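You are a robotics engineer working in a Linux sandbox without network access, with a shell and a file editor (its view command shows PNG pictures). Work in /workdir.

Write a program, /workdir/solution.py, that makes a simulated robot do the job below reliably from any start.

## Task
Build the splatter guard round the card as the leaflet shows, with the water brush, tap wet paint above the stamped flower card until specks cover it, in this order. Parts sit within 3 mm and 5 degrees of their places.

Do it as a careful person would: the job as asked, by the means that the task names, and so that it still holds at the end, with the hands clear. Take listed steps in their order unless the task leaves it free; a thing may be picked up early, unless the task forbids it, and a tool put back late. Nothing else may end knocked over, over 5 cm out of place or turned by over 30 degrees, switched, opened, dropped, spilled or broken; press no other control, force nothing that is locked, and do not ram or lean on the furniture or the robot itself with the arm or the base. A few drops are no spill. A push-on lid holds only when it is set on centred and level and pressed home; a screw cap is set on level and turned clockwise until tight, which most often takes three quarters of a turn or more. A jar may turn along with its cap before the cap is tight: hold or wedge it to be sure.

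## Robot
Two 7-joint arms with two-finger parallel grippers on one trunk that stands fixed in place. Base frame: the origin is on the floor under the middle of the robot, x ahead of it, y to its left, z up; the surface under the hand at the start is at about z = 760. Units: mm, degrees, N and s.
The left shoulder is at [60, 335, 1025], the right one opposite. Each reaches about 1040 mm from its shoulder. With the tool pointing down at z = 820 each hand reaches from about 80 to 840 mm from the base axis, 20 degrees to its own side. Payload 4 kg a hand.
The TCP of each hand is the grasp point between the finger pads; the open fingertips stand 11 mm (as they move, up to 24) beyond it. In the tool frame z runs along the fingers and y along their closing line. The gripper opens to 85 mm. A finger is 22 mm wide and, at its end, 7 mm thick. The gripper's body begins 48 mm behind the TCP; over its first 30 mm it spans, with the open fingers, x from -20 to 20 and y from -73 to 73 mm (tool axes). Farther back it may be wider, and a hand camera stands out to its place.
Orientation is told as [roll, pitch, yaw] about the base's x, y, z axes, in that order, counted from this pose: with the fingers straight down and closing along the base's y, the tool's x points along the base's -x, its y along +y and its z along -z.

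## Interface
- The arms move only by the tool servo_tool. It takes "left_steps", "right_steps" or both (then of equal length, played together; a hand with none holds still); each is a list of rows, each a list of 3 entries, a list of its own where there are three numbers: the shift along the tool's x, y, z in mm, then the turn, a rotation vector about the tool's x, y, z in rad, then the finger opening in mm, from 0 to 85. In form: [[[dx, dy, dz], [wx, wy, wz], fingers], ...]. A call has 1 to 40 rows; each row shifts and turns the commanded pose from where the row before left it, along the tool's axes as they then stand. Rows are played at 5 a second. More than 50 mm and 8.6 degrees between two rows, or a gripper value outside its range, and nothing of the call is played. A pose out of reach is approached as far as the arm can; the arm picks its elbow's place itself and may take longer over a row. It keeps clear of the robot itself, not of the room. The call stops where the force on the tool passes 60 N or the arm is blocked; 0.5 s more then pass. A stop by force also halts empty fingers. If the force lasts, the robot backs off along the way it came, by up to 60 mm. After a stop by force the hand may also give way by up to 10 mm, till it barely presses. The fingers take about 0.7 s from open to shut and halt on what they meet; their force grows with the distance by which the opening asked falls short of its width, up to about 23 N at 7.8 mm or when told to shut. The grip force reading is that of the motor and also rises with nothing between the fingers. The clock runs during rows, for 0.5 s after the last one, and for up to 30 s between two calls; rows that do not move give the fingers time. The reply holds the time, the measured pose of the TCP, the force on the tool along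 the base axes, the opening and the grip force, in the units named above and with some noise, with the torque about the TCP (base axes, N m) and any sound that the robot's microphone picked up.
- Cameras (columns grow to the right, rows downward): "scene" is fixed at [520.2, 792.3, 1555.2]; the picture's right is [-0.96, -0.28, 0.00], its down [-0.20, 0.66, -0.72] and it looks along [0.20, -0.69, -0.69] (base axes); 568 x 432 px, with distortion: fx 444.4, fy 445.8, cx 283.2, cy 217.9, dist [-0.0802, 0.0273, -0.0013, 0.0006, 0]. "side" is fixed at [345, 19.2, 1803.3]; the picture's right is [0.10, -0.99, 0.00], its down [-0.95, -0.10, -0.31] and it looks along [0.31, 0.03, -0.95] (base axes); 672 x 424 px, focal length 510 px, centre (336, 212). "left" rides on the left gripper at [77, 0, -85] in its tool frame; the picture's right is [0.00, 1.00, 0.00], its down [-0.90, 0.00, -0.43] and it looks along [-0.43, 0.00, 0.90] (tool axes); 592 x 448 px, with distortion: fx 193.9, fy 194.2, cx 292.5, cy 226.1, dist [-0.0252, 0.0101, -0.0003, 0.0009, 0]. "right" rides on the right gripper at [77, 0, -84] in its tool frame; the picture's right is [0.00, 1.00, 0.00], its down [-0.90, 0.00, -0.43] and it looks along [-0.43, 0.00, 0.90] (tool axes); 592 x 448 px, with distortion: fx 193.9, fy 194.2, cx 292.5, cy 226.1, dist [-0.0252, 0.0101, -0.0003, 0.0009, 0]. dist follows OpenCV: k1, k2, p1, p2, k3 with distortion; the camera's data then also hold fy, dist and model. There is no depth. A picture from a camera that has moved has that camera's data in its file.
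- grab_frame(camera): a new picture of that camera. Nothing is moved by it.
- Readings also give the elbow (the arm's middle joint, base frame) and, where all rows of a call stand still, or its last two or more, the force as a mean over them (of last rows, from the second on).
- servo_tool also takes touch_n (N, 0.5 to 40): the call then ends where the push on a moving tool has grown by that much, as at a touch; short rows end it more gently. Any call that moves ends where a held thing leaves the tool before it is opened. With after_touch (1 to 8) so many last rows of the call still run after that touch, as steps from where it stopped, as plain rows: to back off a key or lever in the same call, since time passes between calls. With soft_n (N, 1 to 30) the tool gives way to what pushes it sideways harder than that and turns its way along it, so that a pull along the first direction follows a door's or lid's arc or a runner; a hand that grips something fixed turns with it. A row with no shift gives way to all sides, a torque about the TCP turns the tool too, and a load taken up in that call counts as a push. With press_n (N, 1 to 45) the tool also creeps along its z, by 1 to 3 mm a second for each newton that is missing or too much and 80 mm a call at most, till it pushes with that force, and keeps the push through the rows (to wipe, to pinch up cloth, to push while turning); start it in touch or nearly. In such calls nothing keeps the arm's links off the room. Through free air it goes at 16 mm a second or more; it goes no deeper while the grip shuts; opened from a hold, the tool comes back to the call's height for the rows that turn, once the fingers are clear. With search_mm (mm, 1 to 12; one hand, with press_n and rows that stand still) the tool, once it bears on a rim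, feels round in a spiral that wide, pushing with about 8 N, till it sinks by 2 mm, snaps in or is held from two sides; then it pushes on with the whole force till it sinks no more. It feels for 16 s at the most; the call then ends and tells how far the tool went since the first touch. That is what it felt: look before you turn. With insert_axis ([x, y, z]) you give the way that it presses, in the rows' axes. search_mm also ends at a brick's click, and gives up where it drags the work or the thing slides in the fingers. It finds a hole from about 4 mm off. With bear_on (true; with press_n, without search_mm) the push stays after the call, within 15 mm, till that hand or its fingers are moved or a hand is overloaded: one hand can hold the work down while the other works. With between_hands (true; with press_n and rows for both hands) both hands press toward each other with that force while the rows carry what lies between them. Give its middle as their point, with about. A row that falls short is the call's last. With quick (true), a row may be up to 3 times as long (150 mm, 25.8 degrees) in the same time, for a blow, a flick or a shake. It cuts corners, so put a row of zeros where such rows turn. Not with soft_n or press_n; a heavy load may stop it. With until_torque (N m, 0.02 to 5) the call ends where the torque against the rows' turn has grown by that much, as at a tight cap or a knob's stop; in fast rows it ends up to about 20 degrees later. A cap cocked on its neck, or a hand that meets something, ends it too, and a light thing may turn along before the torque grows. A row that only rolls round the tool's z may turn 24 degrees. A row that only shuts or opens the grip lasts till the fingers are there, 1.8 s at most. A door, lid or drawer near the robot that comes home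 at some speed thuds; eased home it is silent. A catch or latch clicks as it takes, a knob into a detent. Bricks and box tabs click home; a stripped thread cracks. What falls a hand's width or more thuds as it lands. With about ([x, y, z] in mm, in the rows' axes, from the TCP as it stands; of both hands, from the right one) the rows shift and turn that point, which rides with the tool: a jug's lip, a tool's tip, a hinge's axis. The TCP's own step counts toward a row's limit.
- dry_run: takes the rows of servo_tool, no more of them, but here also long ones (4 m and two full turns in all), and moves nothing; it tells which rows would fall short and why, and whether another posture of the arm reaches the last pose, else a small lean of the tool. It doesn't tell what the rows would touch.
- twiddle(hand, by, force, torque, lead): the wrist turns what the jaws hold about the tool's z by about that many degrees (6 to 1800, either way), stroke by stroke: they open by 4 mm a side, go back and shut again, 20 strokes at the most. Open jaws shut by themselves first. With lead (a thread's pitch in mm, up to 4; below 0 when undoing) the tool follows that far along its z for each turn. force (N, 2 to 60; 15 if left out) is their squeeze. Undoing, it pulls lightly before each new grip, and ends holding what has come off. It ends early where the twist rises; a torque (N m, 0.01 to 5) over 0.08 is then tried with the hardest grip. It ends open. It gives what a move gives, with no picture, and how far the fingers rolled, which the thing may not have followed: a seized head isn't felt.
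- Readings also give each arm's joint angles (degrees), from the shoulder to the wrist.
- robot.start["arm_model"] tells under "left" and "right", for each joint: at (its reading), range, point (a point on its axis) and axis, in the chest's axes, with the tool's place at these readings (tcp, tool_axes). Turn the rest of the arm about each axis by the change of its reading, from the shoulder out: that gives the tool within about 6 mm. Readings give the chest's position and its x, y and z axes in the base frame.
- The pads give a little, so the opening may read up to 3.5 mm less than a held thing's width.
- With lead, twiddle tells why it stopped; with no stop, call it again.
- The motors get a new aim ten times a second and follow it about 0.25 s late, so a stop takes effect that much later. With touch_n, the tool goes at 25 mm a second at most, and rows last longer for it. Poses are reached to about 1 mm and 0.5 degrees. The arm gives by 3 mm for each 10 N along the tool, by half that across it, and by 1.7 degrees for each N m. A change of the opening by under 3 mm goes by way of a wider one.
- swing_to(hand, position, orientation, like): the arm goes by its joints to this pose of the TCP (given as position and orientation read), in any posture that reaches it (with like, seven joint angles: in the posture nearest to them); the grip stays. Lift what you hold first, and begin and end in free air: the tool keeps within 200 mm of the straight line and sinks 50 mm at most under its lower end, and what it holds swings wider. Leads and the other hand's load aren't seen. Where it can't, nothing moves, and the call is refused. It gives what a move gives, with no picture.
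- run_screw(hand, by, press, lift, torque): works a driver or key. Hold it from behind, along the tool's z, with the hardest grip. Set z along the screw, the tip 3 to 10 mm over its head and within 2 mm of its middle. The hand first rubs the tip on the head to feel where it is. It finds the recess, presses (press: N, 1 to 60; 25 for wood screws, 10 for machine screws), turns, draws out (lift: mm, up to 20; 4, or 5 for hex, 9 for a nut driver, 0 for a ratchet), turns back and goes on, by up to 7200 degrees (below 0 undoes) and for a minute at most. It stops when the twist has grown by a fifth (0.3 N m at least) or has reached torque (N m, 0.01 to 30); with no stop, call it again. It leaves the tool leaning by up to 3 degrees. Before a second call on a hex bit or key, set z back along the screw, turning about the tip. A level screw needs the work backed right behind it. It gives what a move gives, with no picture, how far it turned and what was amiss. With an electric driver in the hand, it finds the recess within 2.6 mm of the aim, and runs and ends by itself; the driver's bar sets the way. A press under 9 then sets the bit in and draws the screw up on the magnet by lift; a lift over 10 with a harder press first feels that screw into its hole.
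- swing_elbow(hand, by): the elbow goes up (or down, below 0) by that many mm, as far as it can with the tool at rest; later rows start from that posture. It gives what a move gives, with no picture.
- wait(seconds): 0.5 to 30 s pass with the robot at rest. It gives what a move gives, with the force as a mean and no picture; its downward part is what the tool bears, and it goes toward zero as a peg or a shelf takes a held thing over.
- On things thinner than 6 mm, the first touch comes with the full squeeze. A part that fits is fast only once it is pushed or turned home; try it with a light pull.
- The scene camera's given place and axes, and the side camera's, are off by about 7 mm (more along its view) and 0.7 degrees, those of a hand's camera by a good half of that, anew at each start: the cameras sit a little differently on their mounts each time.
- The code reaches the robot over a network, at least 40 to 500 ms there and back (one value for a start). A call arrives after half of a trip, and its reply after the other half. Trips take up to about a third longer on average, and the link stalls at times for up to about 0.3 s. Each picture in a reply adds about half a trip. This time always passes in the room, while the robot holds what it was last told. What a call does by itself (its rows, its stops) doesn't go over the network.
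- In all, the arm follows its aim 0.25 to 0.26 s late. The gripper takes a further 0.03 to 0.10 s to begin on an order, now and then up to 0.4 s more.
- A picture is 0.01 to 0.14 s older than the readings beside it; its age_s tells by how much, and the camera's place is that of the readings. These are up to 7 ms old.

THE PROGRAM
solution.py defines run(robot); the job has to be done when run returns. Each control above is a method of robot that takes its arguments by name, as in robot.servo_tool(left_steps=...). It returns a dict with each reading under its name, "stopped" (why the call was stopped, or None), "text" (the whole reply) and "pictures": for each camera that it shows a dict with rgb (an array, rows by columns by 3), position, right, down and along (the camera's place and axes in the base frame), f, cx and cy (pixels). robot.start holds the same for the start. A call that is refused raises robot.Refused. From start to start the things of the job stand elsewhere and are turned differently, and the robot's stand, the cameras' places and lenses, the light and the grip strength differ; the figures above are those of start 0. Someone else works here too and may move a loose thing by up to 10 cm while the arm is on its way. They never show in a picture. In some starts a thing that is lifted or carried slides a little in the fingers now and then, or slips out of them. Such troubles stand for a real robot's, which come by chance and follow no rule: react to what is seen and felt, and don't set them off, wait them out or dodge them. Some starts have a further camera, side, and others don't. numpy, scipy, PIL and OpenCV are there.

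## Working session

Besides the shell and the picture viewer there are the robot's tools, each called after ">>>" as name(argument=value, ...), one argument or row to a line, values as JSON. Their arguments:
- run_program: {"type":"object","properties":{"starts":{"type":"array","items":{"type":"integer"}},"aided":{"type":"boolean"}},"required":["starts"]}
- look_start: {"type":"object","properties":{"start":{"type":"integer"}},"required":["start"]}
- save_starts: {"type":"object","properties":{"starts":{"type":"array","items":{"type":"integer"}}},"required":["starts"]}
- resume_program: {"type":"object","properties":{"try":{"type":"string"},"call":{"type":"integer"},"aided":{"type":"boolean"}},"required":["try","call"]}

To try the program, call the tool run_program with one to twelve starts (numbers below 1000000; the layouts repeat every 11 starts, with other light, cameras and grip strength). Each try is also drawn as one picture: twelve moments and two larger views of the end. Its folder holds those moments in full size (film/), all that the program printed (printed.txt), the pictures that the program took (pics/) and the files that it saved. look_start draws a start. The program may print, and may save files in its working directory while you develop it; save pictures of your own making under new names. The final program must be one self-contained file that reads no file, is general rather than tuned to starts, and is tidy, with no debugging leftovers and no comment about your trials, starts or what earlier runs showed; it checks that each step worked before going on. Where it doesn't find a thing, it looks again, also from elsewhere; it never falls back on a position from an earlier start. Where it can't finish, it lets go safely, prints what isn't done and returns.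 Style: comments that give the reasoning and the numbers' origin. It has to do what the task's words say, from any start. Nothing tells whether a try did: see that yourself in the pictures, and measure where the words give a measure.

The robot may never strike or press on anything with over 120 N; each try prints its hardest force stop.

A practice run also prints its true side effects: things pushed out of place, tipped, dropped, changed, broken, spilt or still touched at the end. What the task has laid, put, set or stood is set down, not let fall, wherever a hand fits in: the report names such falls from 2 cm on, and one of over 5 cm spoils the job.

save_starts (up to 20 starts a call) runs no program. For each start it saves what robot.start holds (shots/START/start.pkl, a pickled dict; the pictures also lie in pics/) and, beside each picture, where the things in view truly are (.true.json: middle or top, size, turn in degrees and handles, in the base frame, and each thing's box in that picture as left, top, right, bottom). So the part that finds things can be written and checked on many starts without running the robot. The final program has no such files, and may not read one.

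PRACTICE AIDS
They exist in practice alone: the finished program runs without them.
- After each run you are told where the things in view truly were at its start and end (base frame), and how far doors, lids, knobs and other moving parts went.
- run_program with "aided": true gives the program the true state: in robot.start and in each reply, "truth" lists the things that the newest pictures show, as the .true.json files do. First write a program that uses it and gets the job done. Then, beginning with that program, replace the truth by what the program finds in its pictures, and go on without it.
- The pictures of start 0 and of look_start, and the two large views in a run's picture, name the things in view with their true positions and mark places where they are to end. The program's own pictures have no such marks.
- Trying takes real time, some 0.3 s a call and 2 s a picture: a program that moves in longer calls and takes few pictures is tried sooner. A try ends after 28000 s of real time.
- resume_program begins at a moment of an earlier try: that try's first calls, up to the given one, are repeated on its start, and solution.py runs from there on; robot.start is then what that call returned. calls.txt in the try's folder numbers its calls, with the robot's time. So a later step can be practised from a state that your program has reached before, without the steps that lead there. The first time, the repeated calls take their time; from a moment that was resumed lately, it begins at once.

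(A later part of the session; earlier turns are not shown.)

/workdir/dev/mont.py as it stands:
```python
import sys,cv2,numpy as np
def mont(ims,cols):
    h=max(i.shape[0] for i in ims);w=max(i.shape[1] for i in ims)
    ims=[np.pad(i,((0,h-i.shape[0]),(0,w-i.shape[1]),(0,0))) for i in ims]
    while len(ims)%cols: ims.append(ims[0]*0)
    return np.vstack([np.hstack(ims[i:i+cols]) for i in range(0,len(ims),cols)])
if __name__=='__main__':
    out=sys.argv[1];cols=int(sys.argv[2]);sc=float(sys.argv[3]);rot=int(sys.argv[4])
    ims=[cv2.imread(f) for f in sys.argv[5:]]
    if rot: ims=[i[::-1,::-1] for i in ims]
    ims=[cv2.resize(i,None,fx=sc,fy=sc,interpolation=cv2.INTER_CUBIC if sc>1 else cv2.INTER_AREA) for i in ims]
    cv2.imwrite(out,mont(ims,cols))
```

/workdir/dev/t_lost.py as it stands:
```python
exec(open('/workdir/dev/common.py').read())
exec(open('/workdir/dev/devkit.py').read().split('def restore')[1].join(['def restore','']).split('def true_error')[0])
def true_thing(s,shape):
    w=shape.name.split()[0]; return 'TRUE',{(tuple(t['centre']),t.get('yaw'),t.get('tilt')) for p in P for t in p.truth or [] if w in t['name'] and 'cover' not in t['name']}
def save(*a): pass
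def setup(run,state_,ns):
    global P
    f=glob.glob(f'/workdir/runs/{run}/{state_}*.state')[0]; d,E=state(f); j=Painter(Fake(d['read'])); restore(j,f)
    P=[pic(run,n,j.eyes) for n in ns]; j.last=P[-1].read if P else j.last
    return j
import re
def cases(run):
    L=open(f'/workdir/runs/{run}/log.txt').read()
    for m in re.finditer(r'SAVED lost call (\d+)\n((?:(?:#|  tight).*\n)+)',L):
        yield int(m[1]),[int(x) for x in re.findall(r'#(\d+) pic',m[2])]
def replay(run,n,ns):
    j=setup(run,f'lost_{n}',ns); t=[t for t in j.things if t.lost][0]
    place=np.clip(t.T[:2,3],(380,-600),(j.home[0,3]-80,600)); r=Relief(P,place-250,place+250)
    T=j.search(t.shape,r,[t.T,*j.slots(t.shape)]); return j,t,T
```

>>> run_program(
  starts=[271,272,273,274,275,276,277,278,279,280,281,282],
)

```text
start 271: the program ran to its end; ended at 1025 s after 504 calls; force stops 0; side effects: none; picture: runs/090_start271/film.png
truly, at the start (base frame, mm): grooved post middle [561.0, -348.0, 801.0], turned -150.0 degrees; long guard panel middle [641.0, -85.0, 805.0], turned 0.0 degrees; grooved post middle [708.0, -336.0, 801.0], turned -3.0 degrees; long guard panel middle [641.0, -123.0, 805.0], turned 0.0 degrees; short guard panel middle [637.0, -161.0, 798.0], turned 0.0 degrees; wooden guard brace middle [637.0, -250.0, 774.0], turned 0.0 degrees; wooden tapping rod middle [637.0, -286.0, 786.0], turned -90.0 degrees; water brush middle [660.0, 16.0, 770.0], turned 90.0 degrees; stamped flower card middle [693.0, 178.0, 763.0], its own corners [[585.0, 222.0, 763.0], [586.0, 133.0, 763.0], [802.0, 135.0, 763.0], [801.0, 223.0, 763.0]], 100% lying open; water brush head middle [590.0, 16.0, 770.0], turned 90.0 degrees; small project board middle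 [637.0, -185.0, 773.0], turned -90.0 degrees
truly, at the end (base frame, mm): grooved post middle [826.0, 98.0, 808.0], turned -89.0 degrees; long guard panel middle [715.0, 260.0, 799.0], turned 0.0 degrees; grooved post middle [826.0, 259.0, 808.0], turned 179.0 degrees; long guard panel middle [715.0, 98.0, 799.0], turned 0.0 degrees; short guard panel middle [826.0, 178.0, 806.0], turned 90.0 degrees; wooden guard brace middle [826.0, 178.0, 842.0], turned 90.0 degrees; wooden tapping rod middle [646.0, 178.0, 823.0], turned 180.0 degrees; water brush middle [660.0, 15.0, 770.0], turned 90.0 degrees; stamped flower card middle [693.0, 178.0, 763.0], its own corners [[585.0, 222.0, 763.0], [586.0, 133.0, 763.0], [802.0, 135.0, 763.0], [801.0, 223.0, 763.0]], 100% lying open; water brush head middle [590.0, 15.0, 770.0], turned 90.0 degrees; water brush tuft middle [559.0, 16.0, 770.0], turned to 0.2 degrees (shut 0.0, open 65.0); cutting mat middle [751.0, 250.0, 761.0], turned -90.0 degrees; rinse jar middle [850.0, -150.0, 801.0], turned -90.0 degrees; brush cover middle [906.0, -6.0, 771.0], turned 20.0 degrees; small project board middle [637.0, -185.0, 773.0], turned -90.0 degrees; green guard rail middle [826.0, 178.0, 770.0], turned -90.0 degrees
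truly, parts that move: water brush tuft turns from 0 (shut) to 65 (open) degrees: 0 at the start, -0.1 to 0.3 on the way, 0.2 at the end; spare water brush tuft turns from 0 (shut) to 65 (open) degrees: 0 at the start, 0 to 0 on the way, 0 at the end; heat tool switch slides from 0 (shut) to 8 (open) mm: 0 at the start, 0 to 0 on the way, 0 at the end
Done: finding the things.
Done: building the guard.
Done: spattering the card.
Done: the last check of the guard.

start 272: the program ran to its end; ended at 1174 s after 548 calls; force stops 0; side effects: none; picture: runs/090_start272/film.png
truly, at the start (base frame, mm): grooved post middle [520.0, -169.0, 795.0], turned 9.0 degrees; long guard panel middle [590.0, 1.0, 805.0], turned -2.0 degrees; grooved post middle [669.0, -152.0, 810.0], turned 10.0 degrees; long guard panel middle [589.0, -37.0, 805.0], turned -2.0 degrees; short guard panel middle [583.0, -75.0, 798.0], turned -2.0 degrees; wooden guard brace middle [536.0, -299.0, 765.0], turned -6.0 degrees; wooden tapping rod middle [579.0, -199.0, 786.0], turned -92.0 degrees; water brush middle [610.0, 116.0, 770.0], turned 90.0 degrees; stamped flower card middle [643.0, 279.0, 763.0], its own corners [[535.0, 322.0, 763.0], [536.0, 233.0, 763.0], [752.0, 235.0, 763.0], [751.0, 324.0, 763.0]], 100% lying open; water brush head middle [540.0, 116.0, 770.0], turned 90.0 degrees; small project board middle [582.0, -98.0, 773.0], turned -92.0 degrees; cutting mat middle [701.0, 350.0, 761.0], turned -90.0 degrees
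truly, at the end (base frame, mm): grooved post middle [776.0, 199.0, 808.0], turned -90.0 degrees; long guard panel middle [665.0, 359.0, 799.0], turned 0.0 degrees; grooved post middle [776.0, 360.0, 808.0], turned 0.0 degrees; long guard panel middle [665.0, 199.0, 799.0], turned 0.0 degrees; short guard panel middle [776.0, 280.0, 806.0], turned 90.0 degrees; wooden guard brace middle [776.0, 280.0, 842.0], turned 90.0 degrees; wooden tapping rod middle [595.0, 279.0, 823.0], turned -180.0 degrees; water brush middle [610.0, 114.0, 770.0], turned 89.0 degrees; stamped flower card middle [643.0, 279.0, 763.0], its own corners [[535.0, 322.0, 763.0], [536.0, 233.0, 763.0], [752.0, 235.0, 763.0], [751.0, 324.0, 763.0]], 100% lying open; water brush head middle [540.0, 114.0, 770.0], turned 89.0 degrees; water brush tuft middle [509.0, 115.0, 770.0], turned to 0.2 degrees (shut 0.0, open 65.0); cutting mat middle [701.0, 350.0, 761.0], turned -90.0 degrees; rinse jar middle [800.0, -50.0, 801.0], turned -90.0 degrees; brush cover middle [856.0, 94.0, 771.0], turned 20.0 degrees; green guard rail middle [776.0, 279.0, 770.0], turned -90.0 degrees; small project board middle [582.0, -98.0, 773.0], turned -92.0 degrees
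truly, parts that move: water brush tuft turns from 0 (shut) to 65 (open) degrees: 0 at the start, 0 to 0.3 on the way, 0.2 at the end; heat tool switch slides from 0 (shut) to 8 (open) mm: 0 at the start, 0 to 0 on the way, 0 at the end
Done: finding the things.
Mishap: the rod does not sit right.
Done: building the guard.
Done: spattering the card.
Done: the last check of the guard.

start 273: the program ran to its end; ended at 1233 s after 589 calls; force stops 0; side effects: none; picture: runs/090_start273/film.png
truly, at the start (base frame, mm): grooved post middle [622.0, -355.0, 801.0], turned -130.0 degrees; long guard panel middle [586.0, -103.0, 805.0], turned 0.0 degrees; grooved post middle [558.0, -364.0, 801.0], turned -77.0 degrees; long guard panel middle [586.0, -141.0, 805.0], turned 0.0 degrees; short guard panel middle [582.0, -179.0, 798.0], turned 0.0 degrees; wooden guard brace middle [583.0, -268.0, 774.0], turned 0.0 degrees; wooden tapping rod middle [583.0, -303.0, 786.0], turned -90.0 degrees; water brush middle [610.0, 16.0, 770.0], turned 90.0 degrees; stamped flower card middle [643.0, 179.0, 763.0], its own corners [[535.0, 222.0, 763.0], [536.0, 133.0, 763.0], [752.0, 135.0, 763.0], [751.0, 224.0, 763.0]], 100% lying open; water brush head middle [540.0, 16.0, 770.0], turned 90.0 degrees; cutting mat middle [701.0, 250.0, 761.0], turned -90.0 degrees; small project board middle [582.0, -203.0, 773.0], turned -90.0 degrees; green guard rail middle [776.0, 179.0, 770.0], turned -90.0 degrees; sponge middle [745.0, -425.0, 776.0]; rinse jar middle [800.0, -150.0, 801.0], turned -90.0 degrees; brush cover middle [856.0, -6.0, 771.0], turned 20.0 degrees
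truly, at the end (base frame, mm): grooved post middle [776.0, 259.0, 808.0], turned 0.0 degrees; long guard panel middle [665.0, 98.0, 799.0], turned 0.0 degrees; grooved post middle [776.0, 99.0, 808.0], turned 1.0 degrees; long guard panel middle [665.0, 258.0, 799.0], turned 0.0 degrees; short guard panel middle [776.0, 179.0, 806.0], turned 90.0 degrees; wooden guard brace middle [776.0, 178.0, 842.0], turned 90.0 degrees; wooden tapping rod middle [596.0, 179.0, 823.0], turned 0.0 degrees; water brush middle [609.0, 14.0, 770.0], turned 90.0 degrees; stamped flower card middle [643.0, 179.0, 763.0], its own corners [[535.0, 222.0, 763.0], [536.0, 133.0, 763.0], [752.0, 135.0, 763.0], [751.0, 224.0, 763.0]], 100% lying open; water brush head middle [539.0, 14.0, 770.0], turned 90.0 degrees; cutting mat middle [701.0, 250.0, 761.0], turned -90.0 degrees; rinse jar middle [800.0, -150.0, 801.0], turned -90.0 degrees; brush cover middle [856.0, -6.0, 771.0], turned 20.0 degrees; green guard rail middle [776.0, 179.0, 770.0], turned -90.0 degrees; small project board middle [582.0, -203.0, 773.0], turned -90.0 degrees; porcelain palette middle [620.0, 435.0, 771.0], turned -55.0 degrees
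truly, parts that move: water brush tuft turns from 0 (shut) to 65 (open) degrees: 0 at the start, 0 to 0.3 on the way, 0.2 at the end; black lamp head turns from 0 (shut) to 35 (open) degrees: -0 at the start, -0 to -0 on the way, -0 at the end; heat tool switch slides from 0 (shut) to 8 (open) mm: 0 at the start, 0 to 0 on the way, 0 at the end; white lamp head turns from 0 (shut) to 35 (open) degrees: -0 at the start, -0 to -0 on the way, -0 at the end
Done: finding the things.
Mishap: the long panel left the left hand.
Done: building the guard.
Done: spattering the card.
Done: the last check of the guard.

start 274: the program ran to its end; ended at 777 s after 410 calls; force stops 0; side effects: none; picture: runs/090_start274/film.png
truly, at the start (base frame, mm): grooved post middle [500.0, -216.0, 799.0], turned -10.0 degrees; long guard panel middle [591.0, -35.0, 805.0], turned 0.0 degrees; grooved post middle [657.0, -153.0, 812.0], turned -90.0 degrees; long guard panel middle [591.0, -73.0, 805.0], turned 0.0 degrees; short guard panel middle [587.0, -111.0, 798.0], turned 0.0 degrees; wooden guard brace middle [583.0, -355.0, 765.0], turned -42.0 degrees; wooden tapping rod middle [587.0, -235.0, 786.0], turned -89.0 degrees; water brush middle [610.0, 66.0, 770.0], turned 90.0 degrees; stamped flower card middle [643.0, 228.0, 763.0], its own corners [[535.0, 272.0, 763.0], [536.0, 183.0, 763.0], [752.0, 185.0, 763.0], [751.0, 273.0, 763.0]], 100% lying open; small project board middle [587.0, -135.0, 773.0], turned -90.0 degrees; water brush head middle [540.0, 66.0, 770.0], turned 90.0 degrees; sponge middle [745.0, -375.0, 776.0]; paper towel middle [775.0, -230.0, 760.0], its own corners [[721.0, -169.0, 760.0], [710.0, -279.0, 760.0],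 [829.0, -291.0, 760.0], [840.0, -182.0, 760.0]], 100% lying open; rinse jar middle [800.0, -100.0, 801.0], turned -90.0 degrees; water jug middle [890.0, -360.0, 832.0], turned -30.0 degrees
truly, at the end (base frame, mm): grooved post middle [776.0, 149.0, 808.0], turned 90.0 degrees; long guard panel middle [666.0, 309.0, 799.0], turned 0.0 degrees; grooved post middle [776.0, 309.0, 808.0], turned 0.0 degrees; long guard panel middle [666.0, 149.0, 799.0], turned 0.0 degrees; short guard panel middle [776.0, 228.0, 806.0], turned 90.0 degrees; wooden guard brace middle [776.0, 228.0, 842.0], turned 90.0 degrees; wooden tapping rod middle [597.0, 228.0, 823.0], turned -180.0 degrees; water brush middle [611.0, 64.0, 770.0], turned 90.0 degrees; stamped flower card middle [643.0, 228.0, 763.0], its own corners [[535.0, 272.0, 763.0], [536.0, 183.0, 763.0], [752.0, 185.0, 763.0], [751.0, 274.0, 763.0]], 100% lying open; water brush head middle [541.0, 64.0, 770.0], turned 90.0 degrees; cutting mat middle [701.0, 300.0, 761.0], turned -90.0 degrees; rinse jar middle [800.0, -100.0, 801.0], turned -90.0 degrees; brush cover middle [856.0, 44.0, 771.0], turned 20.0 degrees; small project board middle [587.0, -135.0, 773.0], turned -90.0 degrees; green guard rail middle [776.0, 229.0, 770.0], turned -90.0 degrees; porcelain palette middle [620.0, 485.0, 771.0], turned -55.0 degrees
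truly, parts that move: water brush tuft turns from 0 (shut) to 65 (open) degrees: 0 at the start, 0 to 0.2 on the way, 0.2 at the end; white lamp head turns from 0 (shut) to 35 (open) degrees: -0 at the start, -0 to -0 on the way, -0 at the end
Done: finding the things.
Done: building the guard.
Done: spattering the card.
Done: the last check of the guard.

start 275: the program ran to its end; ended at 899 s after 469 calls; force stops 0; side effects: none; picture: runs/090_start275/film.png
truly, at the start (base frame, mm): grooved post middle [617.0, -103.0, 812.0], turned -90.0 degrees; long guard panel middle [691.0, 15.0, 805.0], turned 0.0 degrees; grooved post middle [618.0, -248.0, 801.0], turned -38.0 degrees; long guard panel middle [691.0, -23.0, 805.0], turned 0.0 degrees; short guard panel middle [687.0, -61.0, 798.0], turned 0.0 degrees; wooden guard brace middle [687.0, -150.0, 774.0], turned 0.0 degrees; wooden tapping rod middle [687.0, -186.0, 786.0], turned -90.0 degrees; water brush middle [710.0, 116.0, 770.0], turned 90.0 degrees; stamped flower card middle [743.0, 279.0, 763.0], its own corners [[635.0, 322.0, 763.0], [636.0, 233.0, 763.0], [852.0, 235.0, 763.0], [851.0, 324.0, 763.0]], 100% lying open; water brush head middle [640.0, 116.0, 770.0], turned 90.0 degrees; small project board middle [687.0, -85.0, 773.0], turned -90.0 degrees; cutting mat middle [801.0, 350.0, 761.0], turned -90.0 degrees; sponge middle [845.0, -325.0, 776.0]
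truly, at the end (base frame, mm): grooved post middle [876.0, 359.0, 808.0], turned -1.0 degrees; long guard panel middle [765.0, 360.0, 799.0], turned 0.0 degrees; grooved post middle [875.0, 199.0, 808.0], turned 0.0 degrees; long guard panel middle [764.0, 199.0, 799.0], turned 0.0 degrees; short guard panel middle [875.0, 280.0, 806.0], turned 90.0 degrees; wooden guard brace middle [875.0, 280.0, 842.0], turned 90.0 degrees; wooden tapping rod middle [696.0, 279.0, 823.0], turned 180.0 degrees; water brush middle [709.0, 115.0, 770.0], turned 91.0 degrees; stamped flower card middle [743.0, 279.0, 763.0], its own corners [[635.0, 322.0, 763.0], [636.0, 233.0, 763.0], [852.0, 235.0, 763.0], [851.0, 324.0, 763.0]], 100% lying open; water brush head middle [640.0, 114.0, 770.0], turned 91.0 degrees; water brush tuft middle [608.0, 114.0, 770.0], turned to 0.1 degrees (shut 0.0, open 65.0); cutting mat middle [801.0, 350.0, 761.0], turned -90.0 degrees; rinse jar middle [900.0, -50.0, 801.0], turned -90.0 degrees; brush cover middle [956.0, 94.0, 771.0], turned 20.0 degrees; small project board middle [687.0, -85.0, 773.0], turned -90.0 degrees; green guard rail middle [876.0, 279.0, 770.0], turned -90.0 degrees
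truly, parts that move: water brush tuft turns from 0 (shut) to 65 (open) degrees: 0 at the start, 0 to 0.3 on the way, 0.1 at the end; heat tool switch slides from 0 (shut) to 8 (open) mm: 0 at the start, 0 to 0 on the way, 0 at the end; black lamp head turns from 0 (shut) to 35 (open) degrees: -0 at the start, -0 to -0 on the way, -0 at the end; white lamp head turns from 0 (shut) to 35 (open) degrees: -0 at the start, -0 to -0 on the way, -0 at the end
Done: finding the things.
Done: building the guard.
Done: spattering the card.
Done: the last check of the guard.

start 276: the program ran to its end; ended at 922 s after 480 calls; force stops 0; side effects: none; picture: runs/090_start276/film.png
truly, at the start (base frame, mm): grooved post middle [741.0, -101.0, 774.0], turned -85.0 degrees; long guard panel middle [596.0, 8.0, 805.0], turned 0.0 degrees; grooved post middle [607.0, -244.0, 801.0], turned 145.0 degrees; long guard panel middle [595.0, -30.0, 805.0], turned 0.0 degrees; short guard panel middle [591.0, -68.0, 798.0], turned 0.0 degrees; wooden guard brace middle [591.0, -158.0, 774.0], turned 0.0 degrees; wooden tapping rod middle [591.0, -193.0, 786.0], turned -90.0 degrees; water brush middle [610.0, 116.0, 770.0], turned 90.0 degrees; stamped flower card middle [643.0, 278.0, 763.0], its own corners [[535.0, 322.0, 763.0], [536.0, 233.0, 763.0], [752.0, 235.0, 763.0], [751.0, 323.0, 763.0]], 100% lying open; small project board middle [591.0, -92.0, 773.0], turned -90.0 degrees; water brush head middle [540.0, 116.0, 770.0], turned 90.0 degrees; sponge middle [745.0, -325.0, 776.0]; paper towel middle [775.0, -180.0, 760.0], its own corners [[721.0, -119.0, 760.0], [710.0, -229.0, 760.0], [829.0, -241.0, 760.0], [840.0, -132.0, 760.0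]], 100% lying open; rinse jar middle [800.0, -50.0, 801.0], turned -90.0 degrees
truly, at the end (base frame, mm): grooved post middle [776.0, 359.0, 808.0], turned -90.0 degrees; long guard panel middle [664.0, 200.0, 799.0], turned 0.0 degrees; grooved post middle [775.0, 199.0, 808.0], turned 180.0 degrees; long guard panel middle [665.0, 360.0, 799.0], turned 0.0 degrees; short guard panel middle [776.0, 279.0, 806.0], turned 90.0 degrees; wooden guard brace middle [776.0, 279.0, 842.0], turned 90.0 degrees; wooden tapping rod middle [596.0, 280.0, 823.0], turned 180.0 degrees; water brush middle [609.0, 114.0, 770.0], turned 90.0 degrees; stamped flower card middle [643.0, 279.0, 763.0], its own corners [[535.0, 322.0, 763.0], [535.0, 233.0, 763.0], [751.0, 235.0, 763.0], [751.0, 324.0, 763.0]], 100% lying open; water brush head middle [539.0, 114.0, 770.0], turned 90.0 degrees; water brush tuft middle [508.0, 114.0, 770.0], turned to 0.2 degrees (shut 0.0, open 65.0); cutting mat middle [701.0, 350.0, 761.0], turned -90.0 degrees; rinse jar middle [800.0, -50.0, 801.0], turned -90.0 degrees; brush cover middle [856.0, 94.0, 771.0], turned 20.0 degrees; small project board middle [591.0, -92.0, 773.0], turned -90.0 degrees; green guard rail middle [776.0, 279.0, 770.0], turned -90.0 degrees
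truly, parts that move: water brush tuft turns from 0 (shut) to 65 (open) degrees: 0 at the start, -0.1 to 0.2 on the way, 0.2 at the end; spare water brush tuft turns from 0 (shut) to 65 (open) degrees: 0 at the start, 0 to 0 on the way, 0 at the end
Done: finding the things.
Mishap: the long panel left the left hand.
Done: building the guard.
Done: spattering the card.
Done: the last check of the guard.

start 277: the program ran to its end; ended at 1204 s after 581 calls; force stops 0; side effects: none; picture: runs/090_start277/film.png
truly, at the start (base frame, mm): grooved post middle [470.0, -250.0, 778.0], turned 117.0 degrees; long guard panel middle [625.0, -93.0, 805.0], turned -1.0 degrees; grooved post middle [603.0, -244.0, 783.0], turned -79.0 degrees; long guard panel middle [625.0, -131.0, 805.0], turned -1.0 degrees; short guard panel middle [620.0, -169.0, 798.0], turned -1.0 degrees; wooden guard brace middle [618.0, -405.0, 765.0], turned 169.0 degrees; wooden tapping rod middle [619.0, -293.0, 786.0], turned -91.0 degrees; water brush middle [660.0, 16.0, 770.0], turned 90.0 degrees; stamped flower card middle [693.0, 178.0, 763.0], its own corners [[585.0, 222.0, 763.0], [586.0, 133.0, 763.0], [802.0, 135.0, 763.0], [801.0, 223.0, 763.0]], 100% lying open; water brush head middle [590.0, 16.0, 770.0], turned 90.0 degrees; small project board middle [620.0, -193.0, 773.0], turned -91.0 degrees
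truly, at the end (base frame, mm): grooved post middle [826.0, 99.0, 808.0], turned 179.0 degrees; long guard panel middle [714.0, 259.0, 799.0], turned 0.0 degrees; grooved post middle [826.0, 259.0, 808.0], turned -180.0 degrees; long guard panel middle [714.0, 99.0, 799.0], turned 0.0 degrees; short guard panel middle [826.0, 180.0, 806.0], turned 90.0 degrees; wooden guard brace middle [825.0, 179.0, 842.0], turned -90.0 degrees; wooden tapping rod middle [646.0, 179.0, 823.0], turned -180.0 degrees; water brush middle [660.0, 14.0, 770.0], turned 90.0 degrees; stamped flower card middle [693.0, 178.0, 763.0], its own corners [[585.0, 222.0, 763.0], [586.0, 133.0, 763.0], [802.0, 135.0, 763.0], [801.0, 223.0, 763.0]], 100% lying open; water brush head middle [590.0, 15.0, 770.0], turned 90.0 degrees; water brush tuft middle [559.0, 15.0, 770.0], turned to 0.2 degrees (shut 0.0, open 65.0); cutting mat middle [751.0, 250.0, 761.0], turned -90.0 degrees; rinse jar middle [850.0, -150.0, 801.0], turned -90.0 degrees; brush cover middle [906.0, -6.0, 771.0], turned 20.0 degrees; green guard rail middle [826.0, 179.0, 770.0], turned -90.0 degrees; small project board middle [620.0, -193.0, 773.0], turned -91.0 degrees
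truly, parts that move: water brush tuft turns from 0 (shut) to 65 (open) degrees: 0 at the start, 0 to 0.4 on the way, 0.2 at the end; heat tool switch slides from 0 (shut) to 8 (open) mm: 0 at the start, 0 to 0 on the way, 0 at the end
Done: finding the things.
Mishap: no hand can get at the post.
Done: building the guard.
Done: spattering the card.
Done: the last check of the guard.

start 278: the program ran to its end; ended at 966 s after 511 calls; force stops 0; side effects: none; picture: runs/090_start278/film.png
truly, at the start (base frame, mm): grooved post middle [653.0, -344.0, 801.0], turned 88.0 degrees; long guard panel middle [591.0, -85.0, 805.0], turned 0.0 degrees; grooved post middle [608.0, -352.0, 801.0], turned -80.0 degrees; long guard panel middle [591.0, -123.0, 805.0], turned 0.0 degrees; short guard panel middle [587.0, -161.0, 798.0], turned 0.0 degrees; wooden guard brace middle [587.0, -250.0, 774.0], turned 0.0 degrees; wooden tapping rod middle [587.0, -286.0, 786.0], turned -90.0 degrees; water brush middle [610.0, 16.0, 770.0], turned 90.0 degrees; stamped flower card middle [643.0, 179.0, 763.0], its own corners [[535.0, 222.0, 763.0], [536.0, 133.0, 763.0], [752.0, 135.0, 763.0], [751.0, 224.0, 763.0]], 100% lying open; water brush head middle [540.0, 16.0, 770.0], turned 90.0 degrees; small project board middle [587.0, -185.0, 773.0], turned -90.0 degrees; cutting mat middle [701.0, 250.0, 761.0], turned -90.0 degrees; sponge middle [745.0, -425.0, 776.0]; green guard rail middle [776.0, 179.0, 770.0], turned -90.0 degrees; paper towel middle [775.0, -280.0, 760.0], its own corners [[721.0, -219.0, 760.0], [710.0, -328.0, 760.0], [829.0, -341.0, 760.0], [840.0, -232.0, 760.0]], 100% lying open; rinse jar middle [800.0, -150.0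, 801.0], turned -90.0 degrees
truly, at the end (base frame, mm): grooved post middle [776.0, 259.0, 808.0], turned -91.0 degrees; long guard panel middle [665.0, 260.0, 799.0], turned 0.0 degrees; grooved post middle [776.0, 99.0, 808.0], turned 1.0 degrees; long guard panel middle [665.0, 98.0, 799.0], turned 0.0 degrees; short guard panel middle [776.0, 179.0, 806.0], turned 90.0 degrees; wooden guard brace middle [776.0, 179.0, 842.0], turned 90.0 degrees; wooden tapping rod middle [596.0, 178.0, 823.0], turned -180.0 degrees; water brush middle [610.0, 14.0, 770.0], turned 90.0 degrees; stamped flower card middle [643.0, 179.0, 763.0], its own corners [[535.0, 222.0, 763.0], [536.0, 133.0, 763.0], [752.0, 135.0, 763.0], [751.0, 224.0, 763.0]], 100% lying open; water brush head middle [540.0, 14.0, 770.0], turned 90.0 degrees; cutting mat middle [701.0, 250.0, 761.0], turned -90.0 degrees; rinse jar middle [800.0, -150.0, 801.0], turned -90.0 degrees; brush cover middle [856.0, -6.0, 771.0], turned 20.0 degrees; small project board middle [587.0, -185.0, 773.0], turned -90.0 degrees; green guard rail middle [776.0, 179.0, 770.0], turned -90.0 degrees; porcelain palette middle [620.0, 435.0, 771.0], turned -55.0 degrees
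truly, parts that move: water brush tuft turns from 0 (shut) to 65 (open) degrees: 0 at the start, -0.1 to 0.4 on the way, 0.4 at the end; spare water brush tuft turns from 0 (shut) to 65 (open) degrees: 0 at the start, 0 to 0 on the way, 0 at the end; black lamp head turns from 0 (shut) to 35 (open) degrees: -0 at the start, -0 to -0 on the way, -0 at the end; heat tool switch slides from 0 (shut) to 8 (open) mm: 0 at the start, 0 to 0 on the way, 0 at the end; white lamp head turns from 0 (shut) to 35 (open) degrees: -0 at the start, -0 to -0 on the way, -0 at the end
Done: finding the things.
Done: building the guard.
Done: spattering the card.
Done: the last check of the guard.

start 279: the program ran to its end; ended at 862 s after 442 calls; force stops 0; side effects: none; picture: runs/090_start279/film.png
truly, at the start (base frame, mm): grooved post middle [552.0, -289.0, 801.0], turned -176.0 degrees; long guard panel middle [627.0, -41.0, 805.0], turned 0.0 degrees; grooved post middle [628.0, -324.0, 801.0], turned 136.0 degrees; long guard panel middle [627.0, -79.0, 805.0], turned 0.0 degrees; short guard panel middle [623.0, -117.0, 798.0], turned 0.0 degrees; wooden guard brace middle [622.0, -206.0, 774.0], turned 0.0 degrees; wooden tapping rod middle [622.0, -241.0, 786.0], turned -90.0 degrees; water brush middle [660.0, 66.0, 770.0], turned 90.0 degrees; stamped flower card middle [693.0, 228.0, 763.0], its own corners [[585.0, 272.0, 763.0], [586.0, 183.0, 763.0], [802.0, 185.0, 763.0], [801.0, 273.0, 763.0]], 100% lying open; water brush head middle [590.0, 66.0, 770.0], turned 90.0 degrees; cutting mat middle [751.0, 300.0, 761.0], turned -90.0 degrees; small project board middle [623.0, -141.0, 773.0], turned -90.0 degrees; green guard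 rail middle [826.0, 229.0, 770.0], turned -90.0 degrees; porcelain palette middle [670.0, 485.0, 771.0], turned -55.0 degrees
truly, at the end (base frame, mm): grooved post middle [826.0, 309.0, 808.0], turned -91.0 degrees; long guard panel middle [715.0, 309.0, 799.0], turned 0.0 degrees; grooved post middle [826.0, 149.0, 808.0], turned 180.0 degrees; long guard panel middle [715.0, 149.0, 799.0], turned 0.0 degrees; short guard panel middle [826.0, 229.0, 806.0], turned 90.0 degrees; wooden guard brace middle [826.0, 229.0, 842.0], turned 90.0 degrees; wooden tapping rod middle [645.0, 229.0, 823.0], turned -180.0 degrees; water brush middle [663.0, 64.0, 770.0], turned 90.0 degrees; stamped flower card middle [693.0, 228.0, 763.0], its own corners [[585.0, 272.0, 763.0], [586.0, 183.0, 763.0], [802.0, 185.0, 763.0], [801.0, 273.0, 763.0]], 100% lying open; water brush head middle [593.0, 64.0, 770.0], turned 90.0 degrees; water brush tuft middle [562.0, 64.0, 770.0], turned to -0.2 degrees (shut 0.0, open 65.0); cutting mat middle [751.0, 300.0, 761.0], turned -90.0 degrees; rinse jar middle [850.0, -100.0, 801.0], turned -90.0 degrees; brush cover middle [906.0, 44.0, 771.0], turned 20.0 degrees; green guard rail middle [826.0, 229.0, 770.0], turned -90.0 degrees; small project board middle [623.0, -141.0, 773.0], turned -90.0 degrees
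truly, parts that move: water brush tuft turns from 0 (shut) to 65 (open) degrees: 0 at the start, -0.2 to 0.2 on the way, -0.2 at the end
Done: finding the things.
Mishap: the rod does not sit right.
Done: building the guard.
Done: spattering the card.
Done: the last check of the guard.

start 280: the program ran to its end; ended at 1058 s after 531 calls; force stops 0; side effects: none; picture: runs/090_start280/film.png
truly, at the start (base frame, mm): grooved post middle [562.0, -167.0, 810.0], turned 177.0 degrees; long guard panel middle [591.0, -35.0, 805.0], turned 0.0 degrees; grooved post middle [663.0, -213.0, 796.0], turned -179.0 degrees; long guard panel middle [591.0, -73.0, 805.0], turned 0.0 degrees; short guard panel middle [587.0, -111.0, 798.0], turned 0.0 degrees; wooden guard brace middle [551.0, -308.0, 765.0], turned 176.0 degrees; wooden tapping rod middle [587.0, -235.0, 786.0], turned -90.0 degrees; water brush middle [610.0, 66.0, 770.0], turned 90.0 degrees; stamped flower card middle [643.0, 228.0, 763.0], its own corners [[535.0, 272.0, 763.0], [536.0, 183.0, 763.0], [752.0, 185.0, 763.0], [751.0, 273.0, 763.0]], 100% lying open; water brush head middle [540.0, 66.0, 770.0], turned 90.0 degrees; small project board middle [587.0, -135.0, 773.0], turned -90.0 degrees; sponge middle [745.0, -375.0, 776.0]; cutting mat middle [701.0, 300.0, 761.0], turned -90.0 degrees
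truly, at the end (base frame, mm): grooved post middle [776.0, 309.0, 808.0], turned -90.0 degrees; long guard panel middle [665.0, 309.0, 799.0], turned 0.0 degrees; grooved post middle [776.0, 149.0, 808.0], turned 0.0 degrees; long guard panel middle [666.0, 149.0, 799.0], turned 0.0 degrees; short guard panel middle [776.0, 229.0, 806.0], turned 90.0 degrees; wooden guard brace middle [776.0, 229.0, 842.0], turned -90.0 degrees; wooden tapping rod middle [596.0, 229.0, 823.0], turned -180.0 degrees; water brush middle [609.0, 65.0, 770.0], turned 90.0 degrees; stamped flower card middle [643.0, 228.0, 763.0], its own corners [[535.0, 272.0, 763.0], [536.0, 183.0, 763.0], [752.0, 185.0, 763.0], [751.0, 274.0, 763.0]], 100% lying open; water brush head middle [539.0, 65.0, 770.0], turned 90.0 degrees; water brush tuft middle [508.0, 65.0, 770.0], turned to 0.2 degrees (shut 0.0, open 65.0); cutting mat middle [701.0, 300.0, 761.0], turned -90.0 degrees; rinse jar middle [800.0, -100.0, 801.0], turned -90.0 degrees; brush cover middle [856.0, 44.0, 771.0], turned 20.0 degrees; small project board middle [587.0, -135.0, 773.0], turned -90.0 degrees; green guard rail middle [776.0, 229.0, 770.0], turned -90.0 degrees
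truly, parts that move: water brush tuft turns from 0 (shut) to 65 (open) degrees: 0 at the start, -0.1 to 0.2 on the way, 0.2 at the end; white lamp head turns from 0 (shut) to 35 (open) degrees: -0 at the start, -0 to -0 on the way, -0 at the end
Done: finding the things.
Mishap: the short panel left the right hand.
Done: building the guard.
Done: spattering the card.
Done: the last check of the guard.

start 281: the program ran to its end; ended at 922 s after 472 calls; force stops 0; side effects: none; picture: runs/090_start281/film.png
truly, at the start (base frame, mm): grooved post middle [547.0, -291.0, 801.0], turned -94.0 degrees; long guard panel middle [588.0, -38.0, 805.0], turned -1.0 degrees; grooved post middle [567.0, -150.0, 810.0], turned -134.0 degrees; long guard panel middle [587.0, -76.0, 805.0], turned -1.0 degrees; short guard panel middle [582.0, -114.0, 798.0], turned -1.0 degrees; wooden guard brace middle [580.0, -203.0, 774.0], turned -1.0 degrees; wooden tapping rod middle [580.0, -239.0, 786.0], turned -91.0 degrees; water brush middle [610.0, 66.0, 770.0], turned 90.0 degrees; stamped flower card middle [643.0, 228.0, 763.0], its own corners [[535.0, 272.0, 763.0], [536.0, 183.0, 763.0], [752.0, 185.0, 763.0], [751.0, 273.0, 763.0]], 100% lying open; water brush head middle [540.0, 66.0, 770.0], turned 90.0 degrees; small project board middle [582.0, -138.0, 773.0], turned -91.0 degrees; cutting mat middle [701.0, 300.0, 761.0], turned -90.0 degrees; sponge middle [745.0, -375.0, 776.0]; green guard rail middle [776.0, 229.0, 770.0], turned -90.0 degrees
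truly, at the end (base frame, mm): grooved post middle [776.0, 149.0, 808.0], turned 1.0 degrees; long guard panel middle [663.0, 309.0, 799.0], turned 0.0 degrees; grooved post middle [775.0, 309.0, 808.0], turned -91.0 degrees; long guard panel middle [664.0, 148.0, 799.0], turned 1.0 degrees; short guard panel middle [775.0, 229.0, 806.0], turned 91.0 degrees; wooden guard brace middle [776.0, 230.0, 842.0], turned 90.0 degrees; wooden tapping rod middle [595.0, 228.0, 823.0], turned -180.0 degrees; water brush middle [612.0, 65.0, 770.0], turned 91.0 degrees; stamped flower card middle [643.0, 229.0, 763.0], its own corners [[535.0, 273.0, 763.0], [535.0, 185.0, 763.0], [751.0, 185.0, 763.0], [751.0, 273.0, 763.0]], 100% lying open; water brush head middle [542.0, 64.0, 770.0], turned 91.0 degrees; water brush tuft middle [511.0, 64.0, 770.0], turned to 0.4 degrees (shut 0.0, open 65.0); cutting mat middle [701.0, 300.0, 761.0], turned -90.0 degrees; rinse jar middle [800.0, -100.0, 801.0], turned -90.0 degrees; brush cover middle [856.0, 44.0, 771.0], turned 20.0 degrees; small project board middle [582.0, -138.0, 773.0], turned -91.0 degrees; green guard rail middle [775.0, 229.0, 770.0], turned -89.0 degrees
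truly, parts that move: water brush tuft turns from 0 (shut) to 65 (open) degrees: 0 at the start, -0.1 to 0.4 on the way, 0.4 at the end
Done: finding the things.
Done: building the guard.
Done: spattering the card.
Done: the last check of the guard.

start 282: the program ran to its end; ended at 930 s after 462 calls; force stops 0; side effects: none; picture: runs/090_start282/film.png
truly, at the start (base frame, mm): grooved post middle [561.0, -348.0, 801.0], turned -150.0 degrees; long guard panel middle [641.0, -85.0, 805.0], turned 0.0 degrees; grooved post middle [708.0, -336.0, 801.0], turned -3.0 degrees; long guard panel middle [641.0, -123.0, 805.0], turned 0.0 degrees; short guard panel middle [637.0, -161.0, 798.0], turned 0.0 degrees; wooden guard brace middle [637.0, -250.0, 774.0], turned 0.0 degrees; wooden tapping rod middle [637.0, -286.0, 786.0], turned -90.0 degrees; water brush middle [660.0, 16.0, 770.0], turned 90.0 degrees; stamped flower card middle [693.0, 178.0, 763.0], its own corners [[585.0, 222.0, 763.0], [586.0, 133.0, 763.0], [802.0, 135.0, 763.0], [801.0, 223.0, 763.0]], 100% lying open; water brush head middle [590.0, 16.0, 770.0], turned 90.0 degrees; small project board middle [637.0, -185.0, 773.0], turned -90.0 degrees
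truly, at the end (base frame, mm): grooved post middle [826.0, 99.0, 808.0], turned -89.0 degrees; long guard panel middle [716.0, 259.0, 799.0], turned 0.0 degrees; grooved post middle [826.0, 259.0, 808.0], turned 180.0 degrees; long guard panel middle [716.0, 98.0, 799.0], turned 0.0 degrees; short guard panel middle [826.0, 179.0, 806.0], turned 90.0 degrees; wooden guard brace middle [826.0, 178.0, 842.0], turned 90.0 degrees; wooden tapping rod middle [647.0, 178.0, 823.0], turned -180.0 degrees; water brush middle [659.0, 15.0, 770.0], turned 90.0 degrees; stamped flower card middle [693.0, 178.0, 763.0], its own corners [[585.0, 222.0, 763.0], [586.0, 133.0, 763.0], [802.0, 135.0, 763.0], [801.0, 224.0, 763.0]], 100% lying open; water brush head middle [589.0, 15.0, 770.0], turned 90.0 degrees; water brush tuft middle [558.0, 15.0, 770.0], turned to 0.2 degrees (shut 0.0, open 65.0); cutting mat middle [751.0, 250.0, 761.0], turned -90.0 degrees; rinse jar middle [850.0, -150.0, 801.0], turned -90.0 degrees; brush cover middle [906.0, -6.0, 771.0], turned 20.0 degrees; small project board middle [637.0, -186.0, 773.0], turned -90.0 degrees; green guard rail middle [826.0, 179.0, 770.0], turned -90.0 degrees
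truly, parts that move: water brush tuft turns from 0 (shut) to 65 (open) degrees: 0 at the start, 0 to 0.2 on the way, 0.2 at the end; spare water brush tuft turns from 0 (shut) to 65 (open) degrees: 0 at the start, 0 to 0 on the way, 0 at the end
Done: finding the things.
Done: building the guard.
Done: spattering the card.
Done: the last check of the guard.
```

```bash
cd /workdir && cat dev/final_cards.py | head -40 && timeout 300 python3 dev/final_cards.py 090
```

```text
import sys,glob,json,cv2,numpy as np
RAILS={0:(876,279),1:(776,279),8:(776,279),2:(826,179),7:(826,179),3:(776,179),9:(776,179),4:(826,229),5:(776,229),6:(776,229),10:(776,229)}
ims=[]
for d in sorted(glob.glob(f'/workdir/runs/{sys.argv[1]}_start*')):
    s=int(d.split('start')[-1]); c=np.array([*RAILS[s%11],763.4])-(133,0,0); looks=[]
    for f in sorted(glob.glob(d+'/pics/*_right.json')):
        j=json.load(open(f)); p=np.array(j['position'])-c
        if -150<p[0]<-40 and abs(p[1])<45 and p[2]<215 and j['along'][2]<-0.9: looks.append((f,j))
    f,j=looks[-1]; xs,ys=np.meshgrid(np.arange(-122,122,.4),np.arange(62,-62,-.4))
    P=np.stack([xs,ys,0*xs],-1)+c-j['position']; Q=P@np.array([j['right'],j['down'],j['along']]).T
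    uv=cv2.projectPoints(Q.reshape(-1,3),np.zeros(3),np.zeros(3),np.array([[j['f'],0,j['cx']],[0,j.get('fy',j['f']),j['cy']],[0,0,1]]),np.array(j.get('dist',[0]*5),float))[0].reshape(*xs.shape,2).astype(np.float32)
    im=cv2.remap(cv2.imread(f[:-4]+'png'),uv[...,0],uv[...,1],cv2.INTER_CUBIC).astype(float)
    im=np.clip(im*215/np.median(im[100:200,150:450].reshape(-1,3),0),0,255).astype(np.uint8)
    cv2.putText(im,f'{s} ({len(looks)} looks)',(5,22),0,.7,(0,255,255),2); ims.append(im)
cv2.imwrite('/workdir/view/a.png',np.vstack([np.hstack(ims[i:i+3]) for i in range(0,12,3)]))
```

View /workdir/view/a.png

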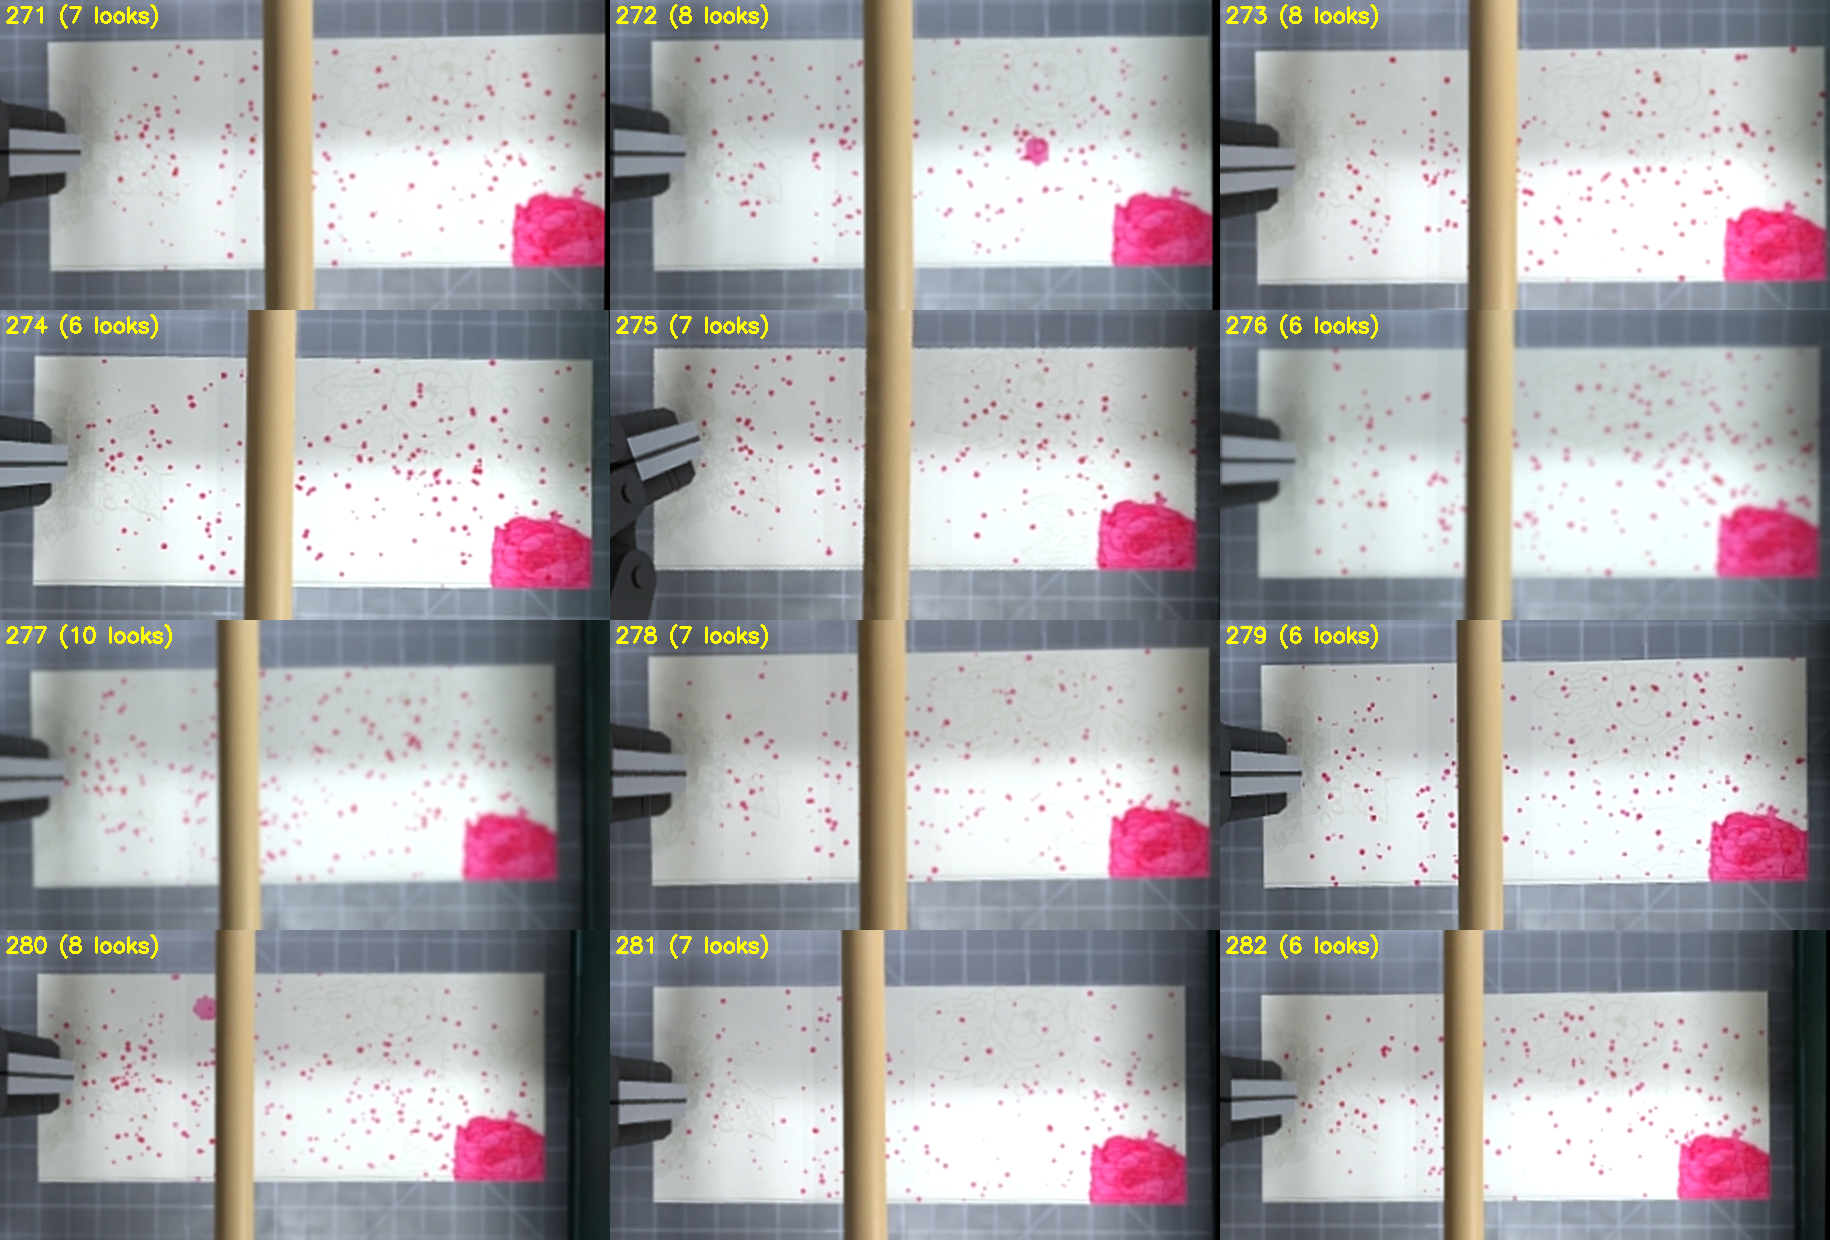

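```bash
cd /workdir && cat dev/t_replay.py; cat dev/common.py; cat dev/t_card2.py | head -50
```

```text
# replays the survey of recorded tries
exec(open('/workdir/dev/t_lost.py').read())
import multiprocessing as mp
P=[]
class Replay:
    Refused=KeyError
    def __init__(s,run):
        s.fs=sorted(glob.glob(f'/workdir/runs/{run}/p[0-9]*.pkl')); s.k=0; s.start=s.next()['read']
    def next(s): return pickle.load(open(s.fs[s.k],'rb'))
    def grab_frame(s,camera):
        r=s.next(); s.k+=1; assert camera in r['pictures'],'diverged'; return r
    def servo_tool(s,**kw): return dict(s.next()['read'],stopped=None,text='')
    swing_elbow=servo_tool
def one(run):
    global log
    out=[]; log=lambda *a: a[0]=='search' and out.append(f'{a[1][:5]} {a[2]:.2f}')
    try: Painter(Replay(run)).survey()
    except Exception as e: out.append(repr(e))
    return run+' '+' '.join(out)
with mp.Pool(2) as p:
    for o in p.imap(one,sys.argv[1:]): print(o)
import pickle,time,sys,glob,os
sys.path.insert(0,'/workdir/dev')
from mont import mont
for _f in sorted(glob.glob('/workdir/src/[1-8]*.py')): exec(compile(open(_f).read(),_f,'exec'))
np.set_printoptions(precision=2,suppress=True,linewidth=170)
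def readpose(r,h): return pose(r[h+'_position'],Rotation.from_euler('xyz',r[h+'_orientation'],degrees=True).as_matrix()@np.diag([-1,1,-1.]))
def oldpic(f,eye):
    r=pickle.load(open(f,'rb'));h=list(r['pictures'])[0]
    if 'read' in r: return Picture(r['pictures'][h],eye,r['read'][h+'_gripper_width'],[(readpose(r['read'],k),hand_boxes(max(0,r['read'][k+'_gripper_width']),4)[:(-5 if k==h else 99)]) for k in SHOULDER],readpose(r['read'],h)@CAMERA)
    p=Picture(r['pictures'][h],eye,85);p.hands=[(p.stated@inv(CAMERA),finger_boxes(85))];return p
def draw(p,items,size=360,others=(),pad=12,centre=None,half=None):
    q=np.vstack([p.project(apply(T,s.edges[:,:3])) for s,T in items])
    q=np.clip(q,0,[591,447]);c=(q.min(0)+q.max(0))/2;r=(q.max(0)-q.min(0)).max()/2+pad
    if centre is not None: c=p.project(np.array(centre,float));r=half
    k=size/(2*r);M=np.array([[k,0,-(c[0]-r)*k],[0,k,-(c[1]-r)*k]])
    im=cv2.warpAffine(np.clip(p.balanced(),0,255).astype(np.uint8)[...,::-1].copy(),M,(size,size),flags=cv2.INTER_CUBIC)
    for s,T in items:
        e,o=edges_in_view(s,T,p,others)
        for a,kind in zip(p.project(apply(T,e[:,:3]))@M[:,:2].T+M[:,2],e[:,12]): cv2.circle(im,(int(a[0]*8),int(a[1]*8)),7,(0,0,255) if kind!=2 else (0,255,0),-1,cv2.LINE_AA,3)
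    return im
def log(*a): print(*[np.round(x, 2) if isinstance(x, float) else x for x in a])
def brief(T): return f"{np.round(T[:3,3],1)} rpy{np.round(Rotation.from_matrix(T[:3,:3]).as_euler('xyz',degrees=True),1)}"
def state(f):
    d=pickle.load(open(f,'rb')); E={h:Eye() for h in OTHER}
    for h in E: E[h].mount,E[h].gain=d['eyes'][h]
    return d,E
def pic(run,n,E):
    f=glob.glob(f'/workdir/runs/{run}*/p{n:03d}.pkl')[0]; r=pickle.load(open(f,'rb')); p=oldpic(f,E[list(r['pictures'])[0]]); p.truth=r.get('truth'); p.read=r['read']; return p
def show(ims,cols,name='a'):
    f=f'/workdir/view/{name}.png'
    if os.path.exists(f): os.remove(f)
    cv2.imwrite(f,mont(ims,cols))
class Fake:
    def __init__(s,read): s.start=read; s.n=0
def job(statefile,read,src='/workdir/dev/job_a.py'):
    exec(open(src).read(),globals()); j=Job(Fake(read)); j.restore(statefile); return j
def survey_data(n,run='052'):
    R=f'{run}_start{n}'; d,E=state(f'/workdir/runs/{R}/a.state'); P={h:[] for h in OTHER}; tr={}
    for f in sorted(glob.glob(f'/workdir/runs/{R}/p*.pkl'))[2:]:
        p=pic(R,int(os.path.basename(f)[1:-4]),E); P['left' if p.eye is E['left'] else 'right'].append(p)
        for t in p.truth: tr[t['name'],tuple(np.round(np.array(t['centre'])/8))]=t
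    return d,P,list(tr.values())
def eyes_of(R):
    f=f'/workdir/runs/{R}/eyes.state'
    if not os.path.exists(f):
        E={h:Eye() for h in OTHER}; P={h:[] for h in OTHER}; rail=None
        fs=sorted(glob.glob(f'/workdir/runs/{R}/p*.pkl'))
        for g in fs[2:16]:
            p=pic(R,int(os.path.basename(g)[1:-4]),E); P['left' if p.eye is E['left'] else 'right'].insert(0,p)
            rail=([t['centre'] for t in p.truth if 'rail' in t['name']]+[rail])[0]
        for h,m in (('left',(-190,80,0)),('right',(-190,-130,0))): E[h].balance(P[h]); calibrate(P[h],np.add(rail,m))
        pickle.dump(dict(eyes={h:(e.mount,e.gain) for h,e in E.items()}),open(f,'wb'))
    return state(f)[1]
exec(open('/workdir/dev/t_lost.py').read())
for run in sys.argv[1:]:
    ns=[int(os.path.basename(f)[4:-4]) for f in sorted(glob.glob(f'/workdir/runs/{run}/card*.png'))][:2]
    j=setup(run,'load_',ns)
    for p in P:
        try: j.confirm(j.card,[p])
        except Trouble as e: print(e)
```

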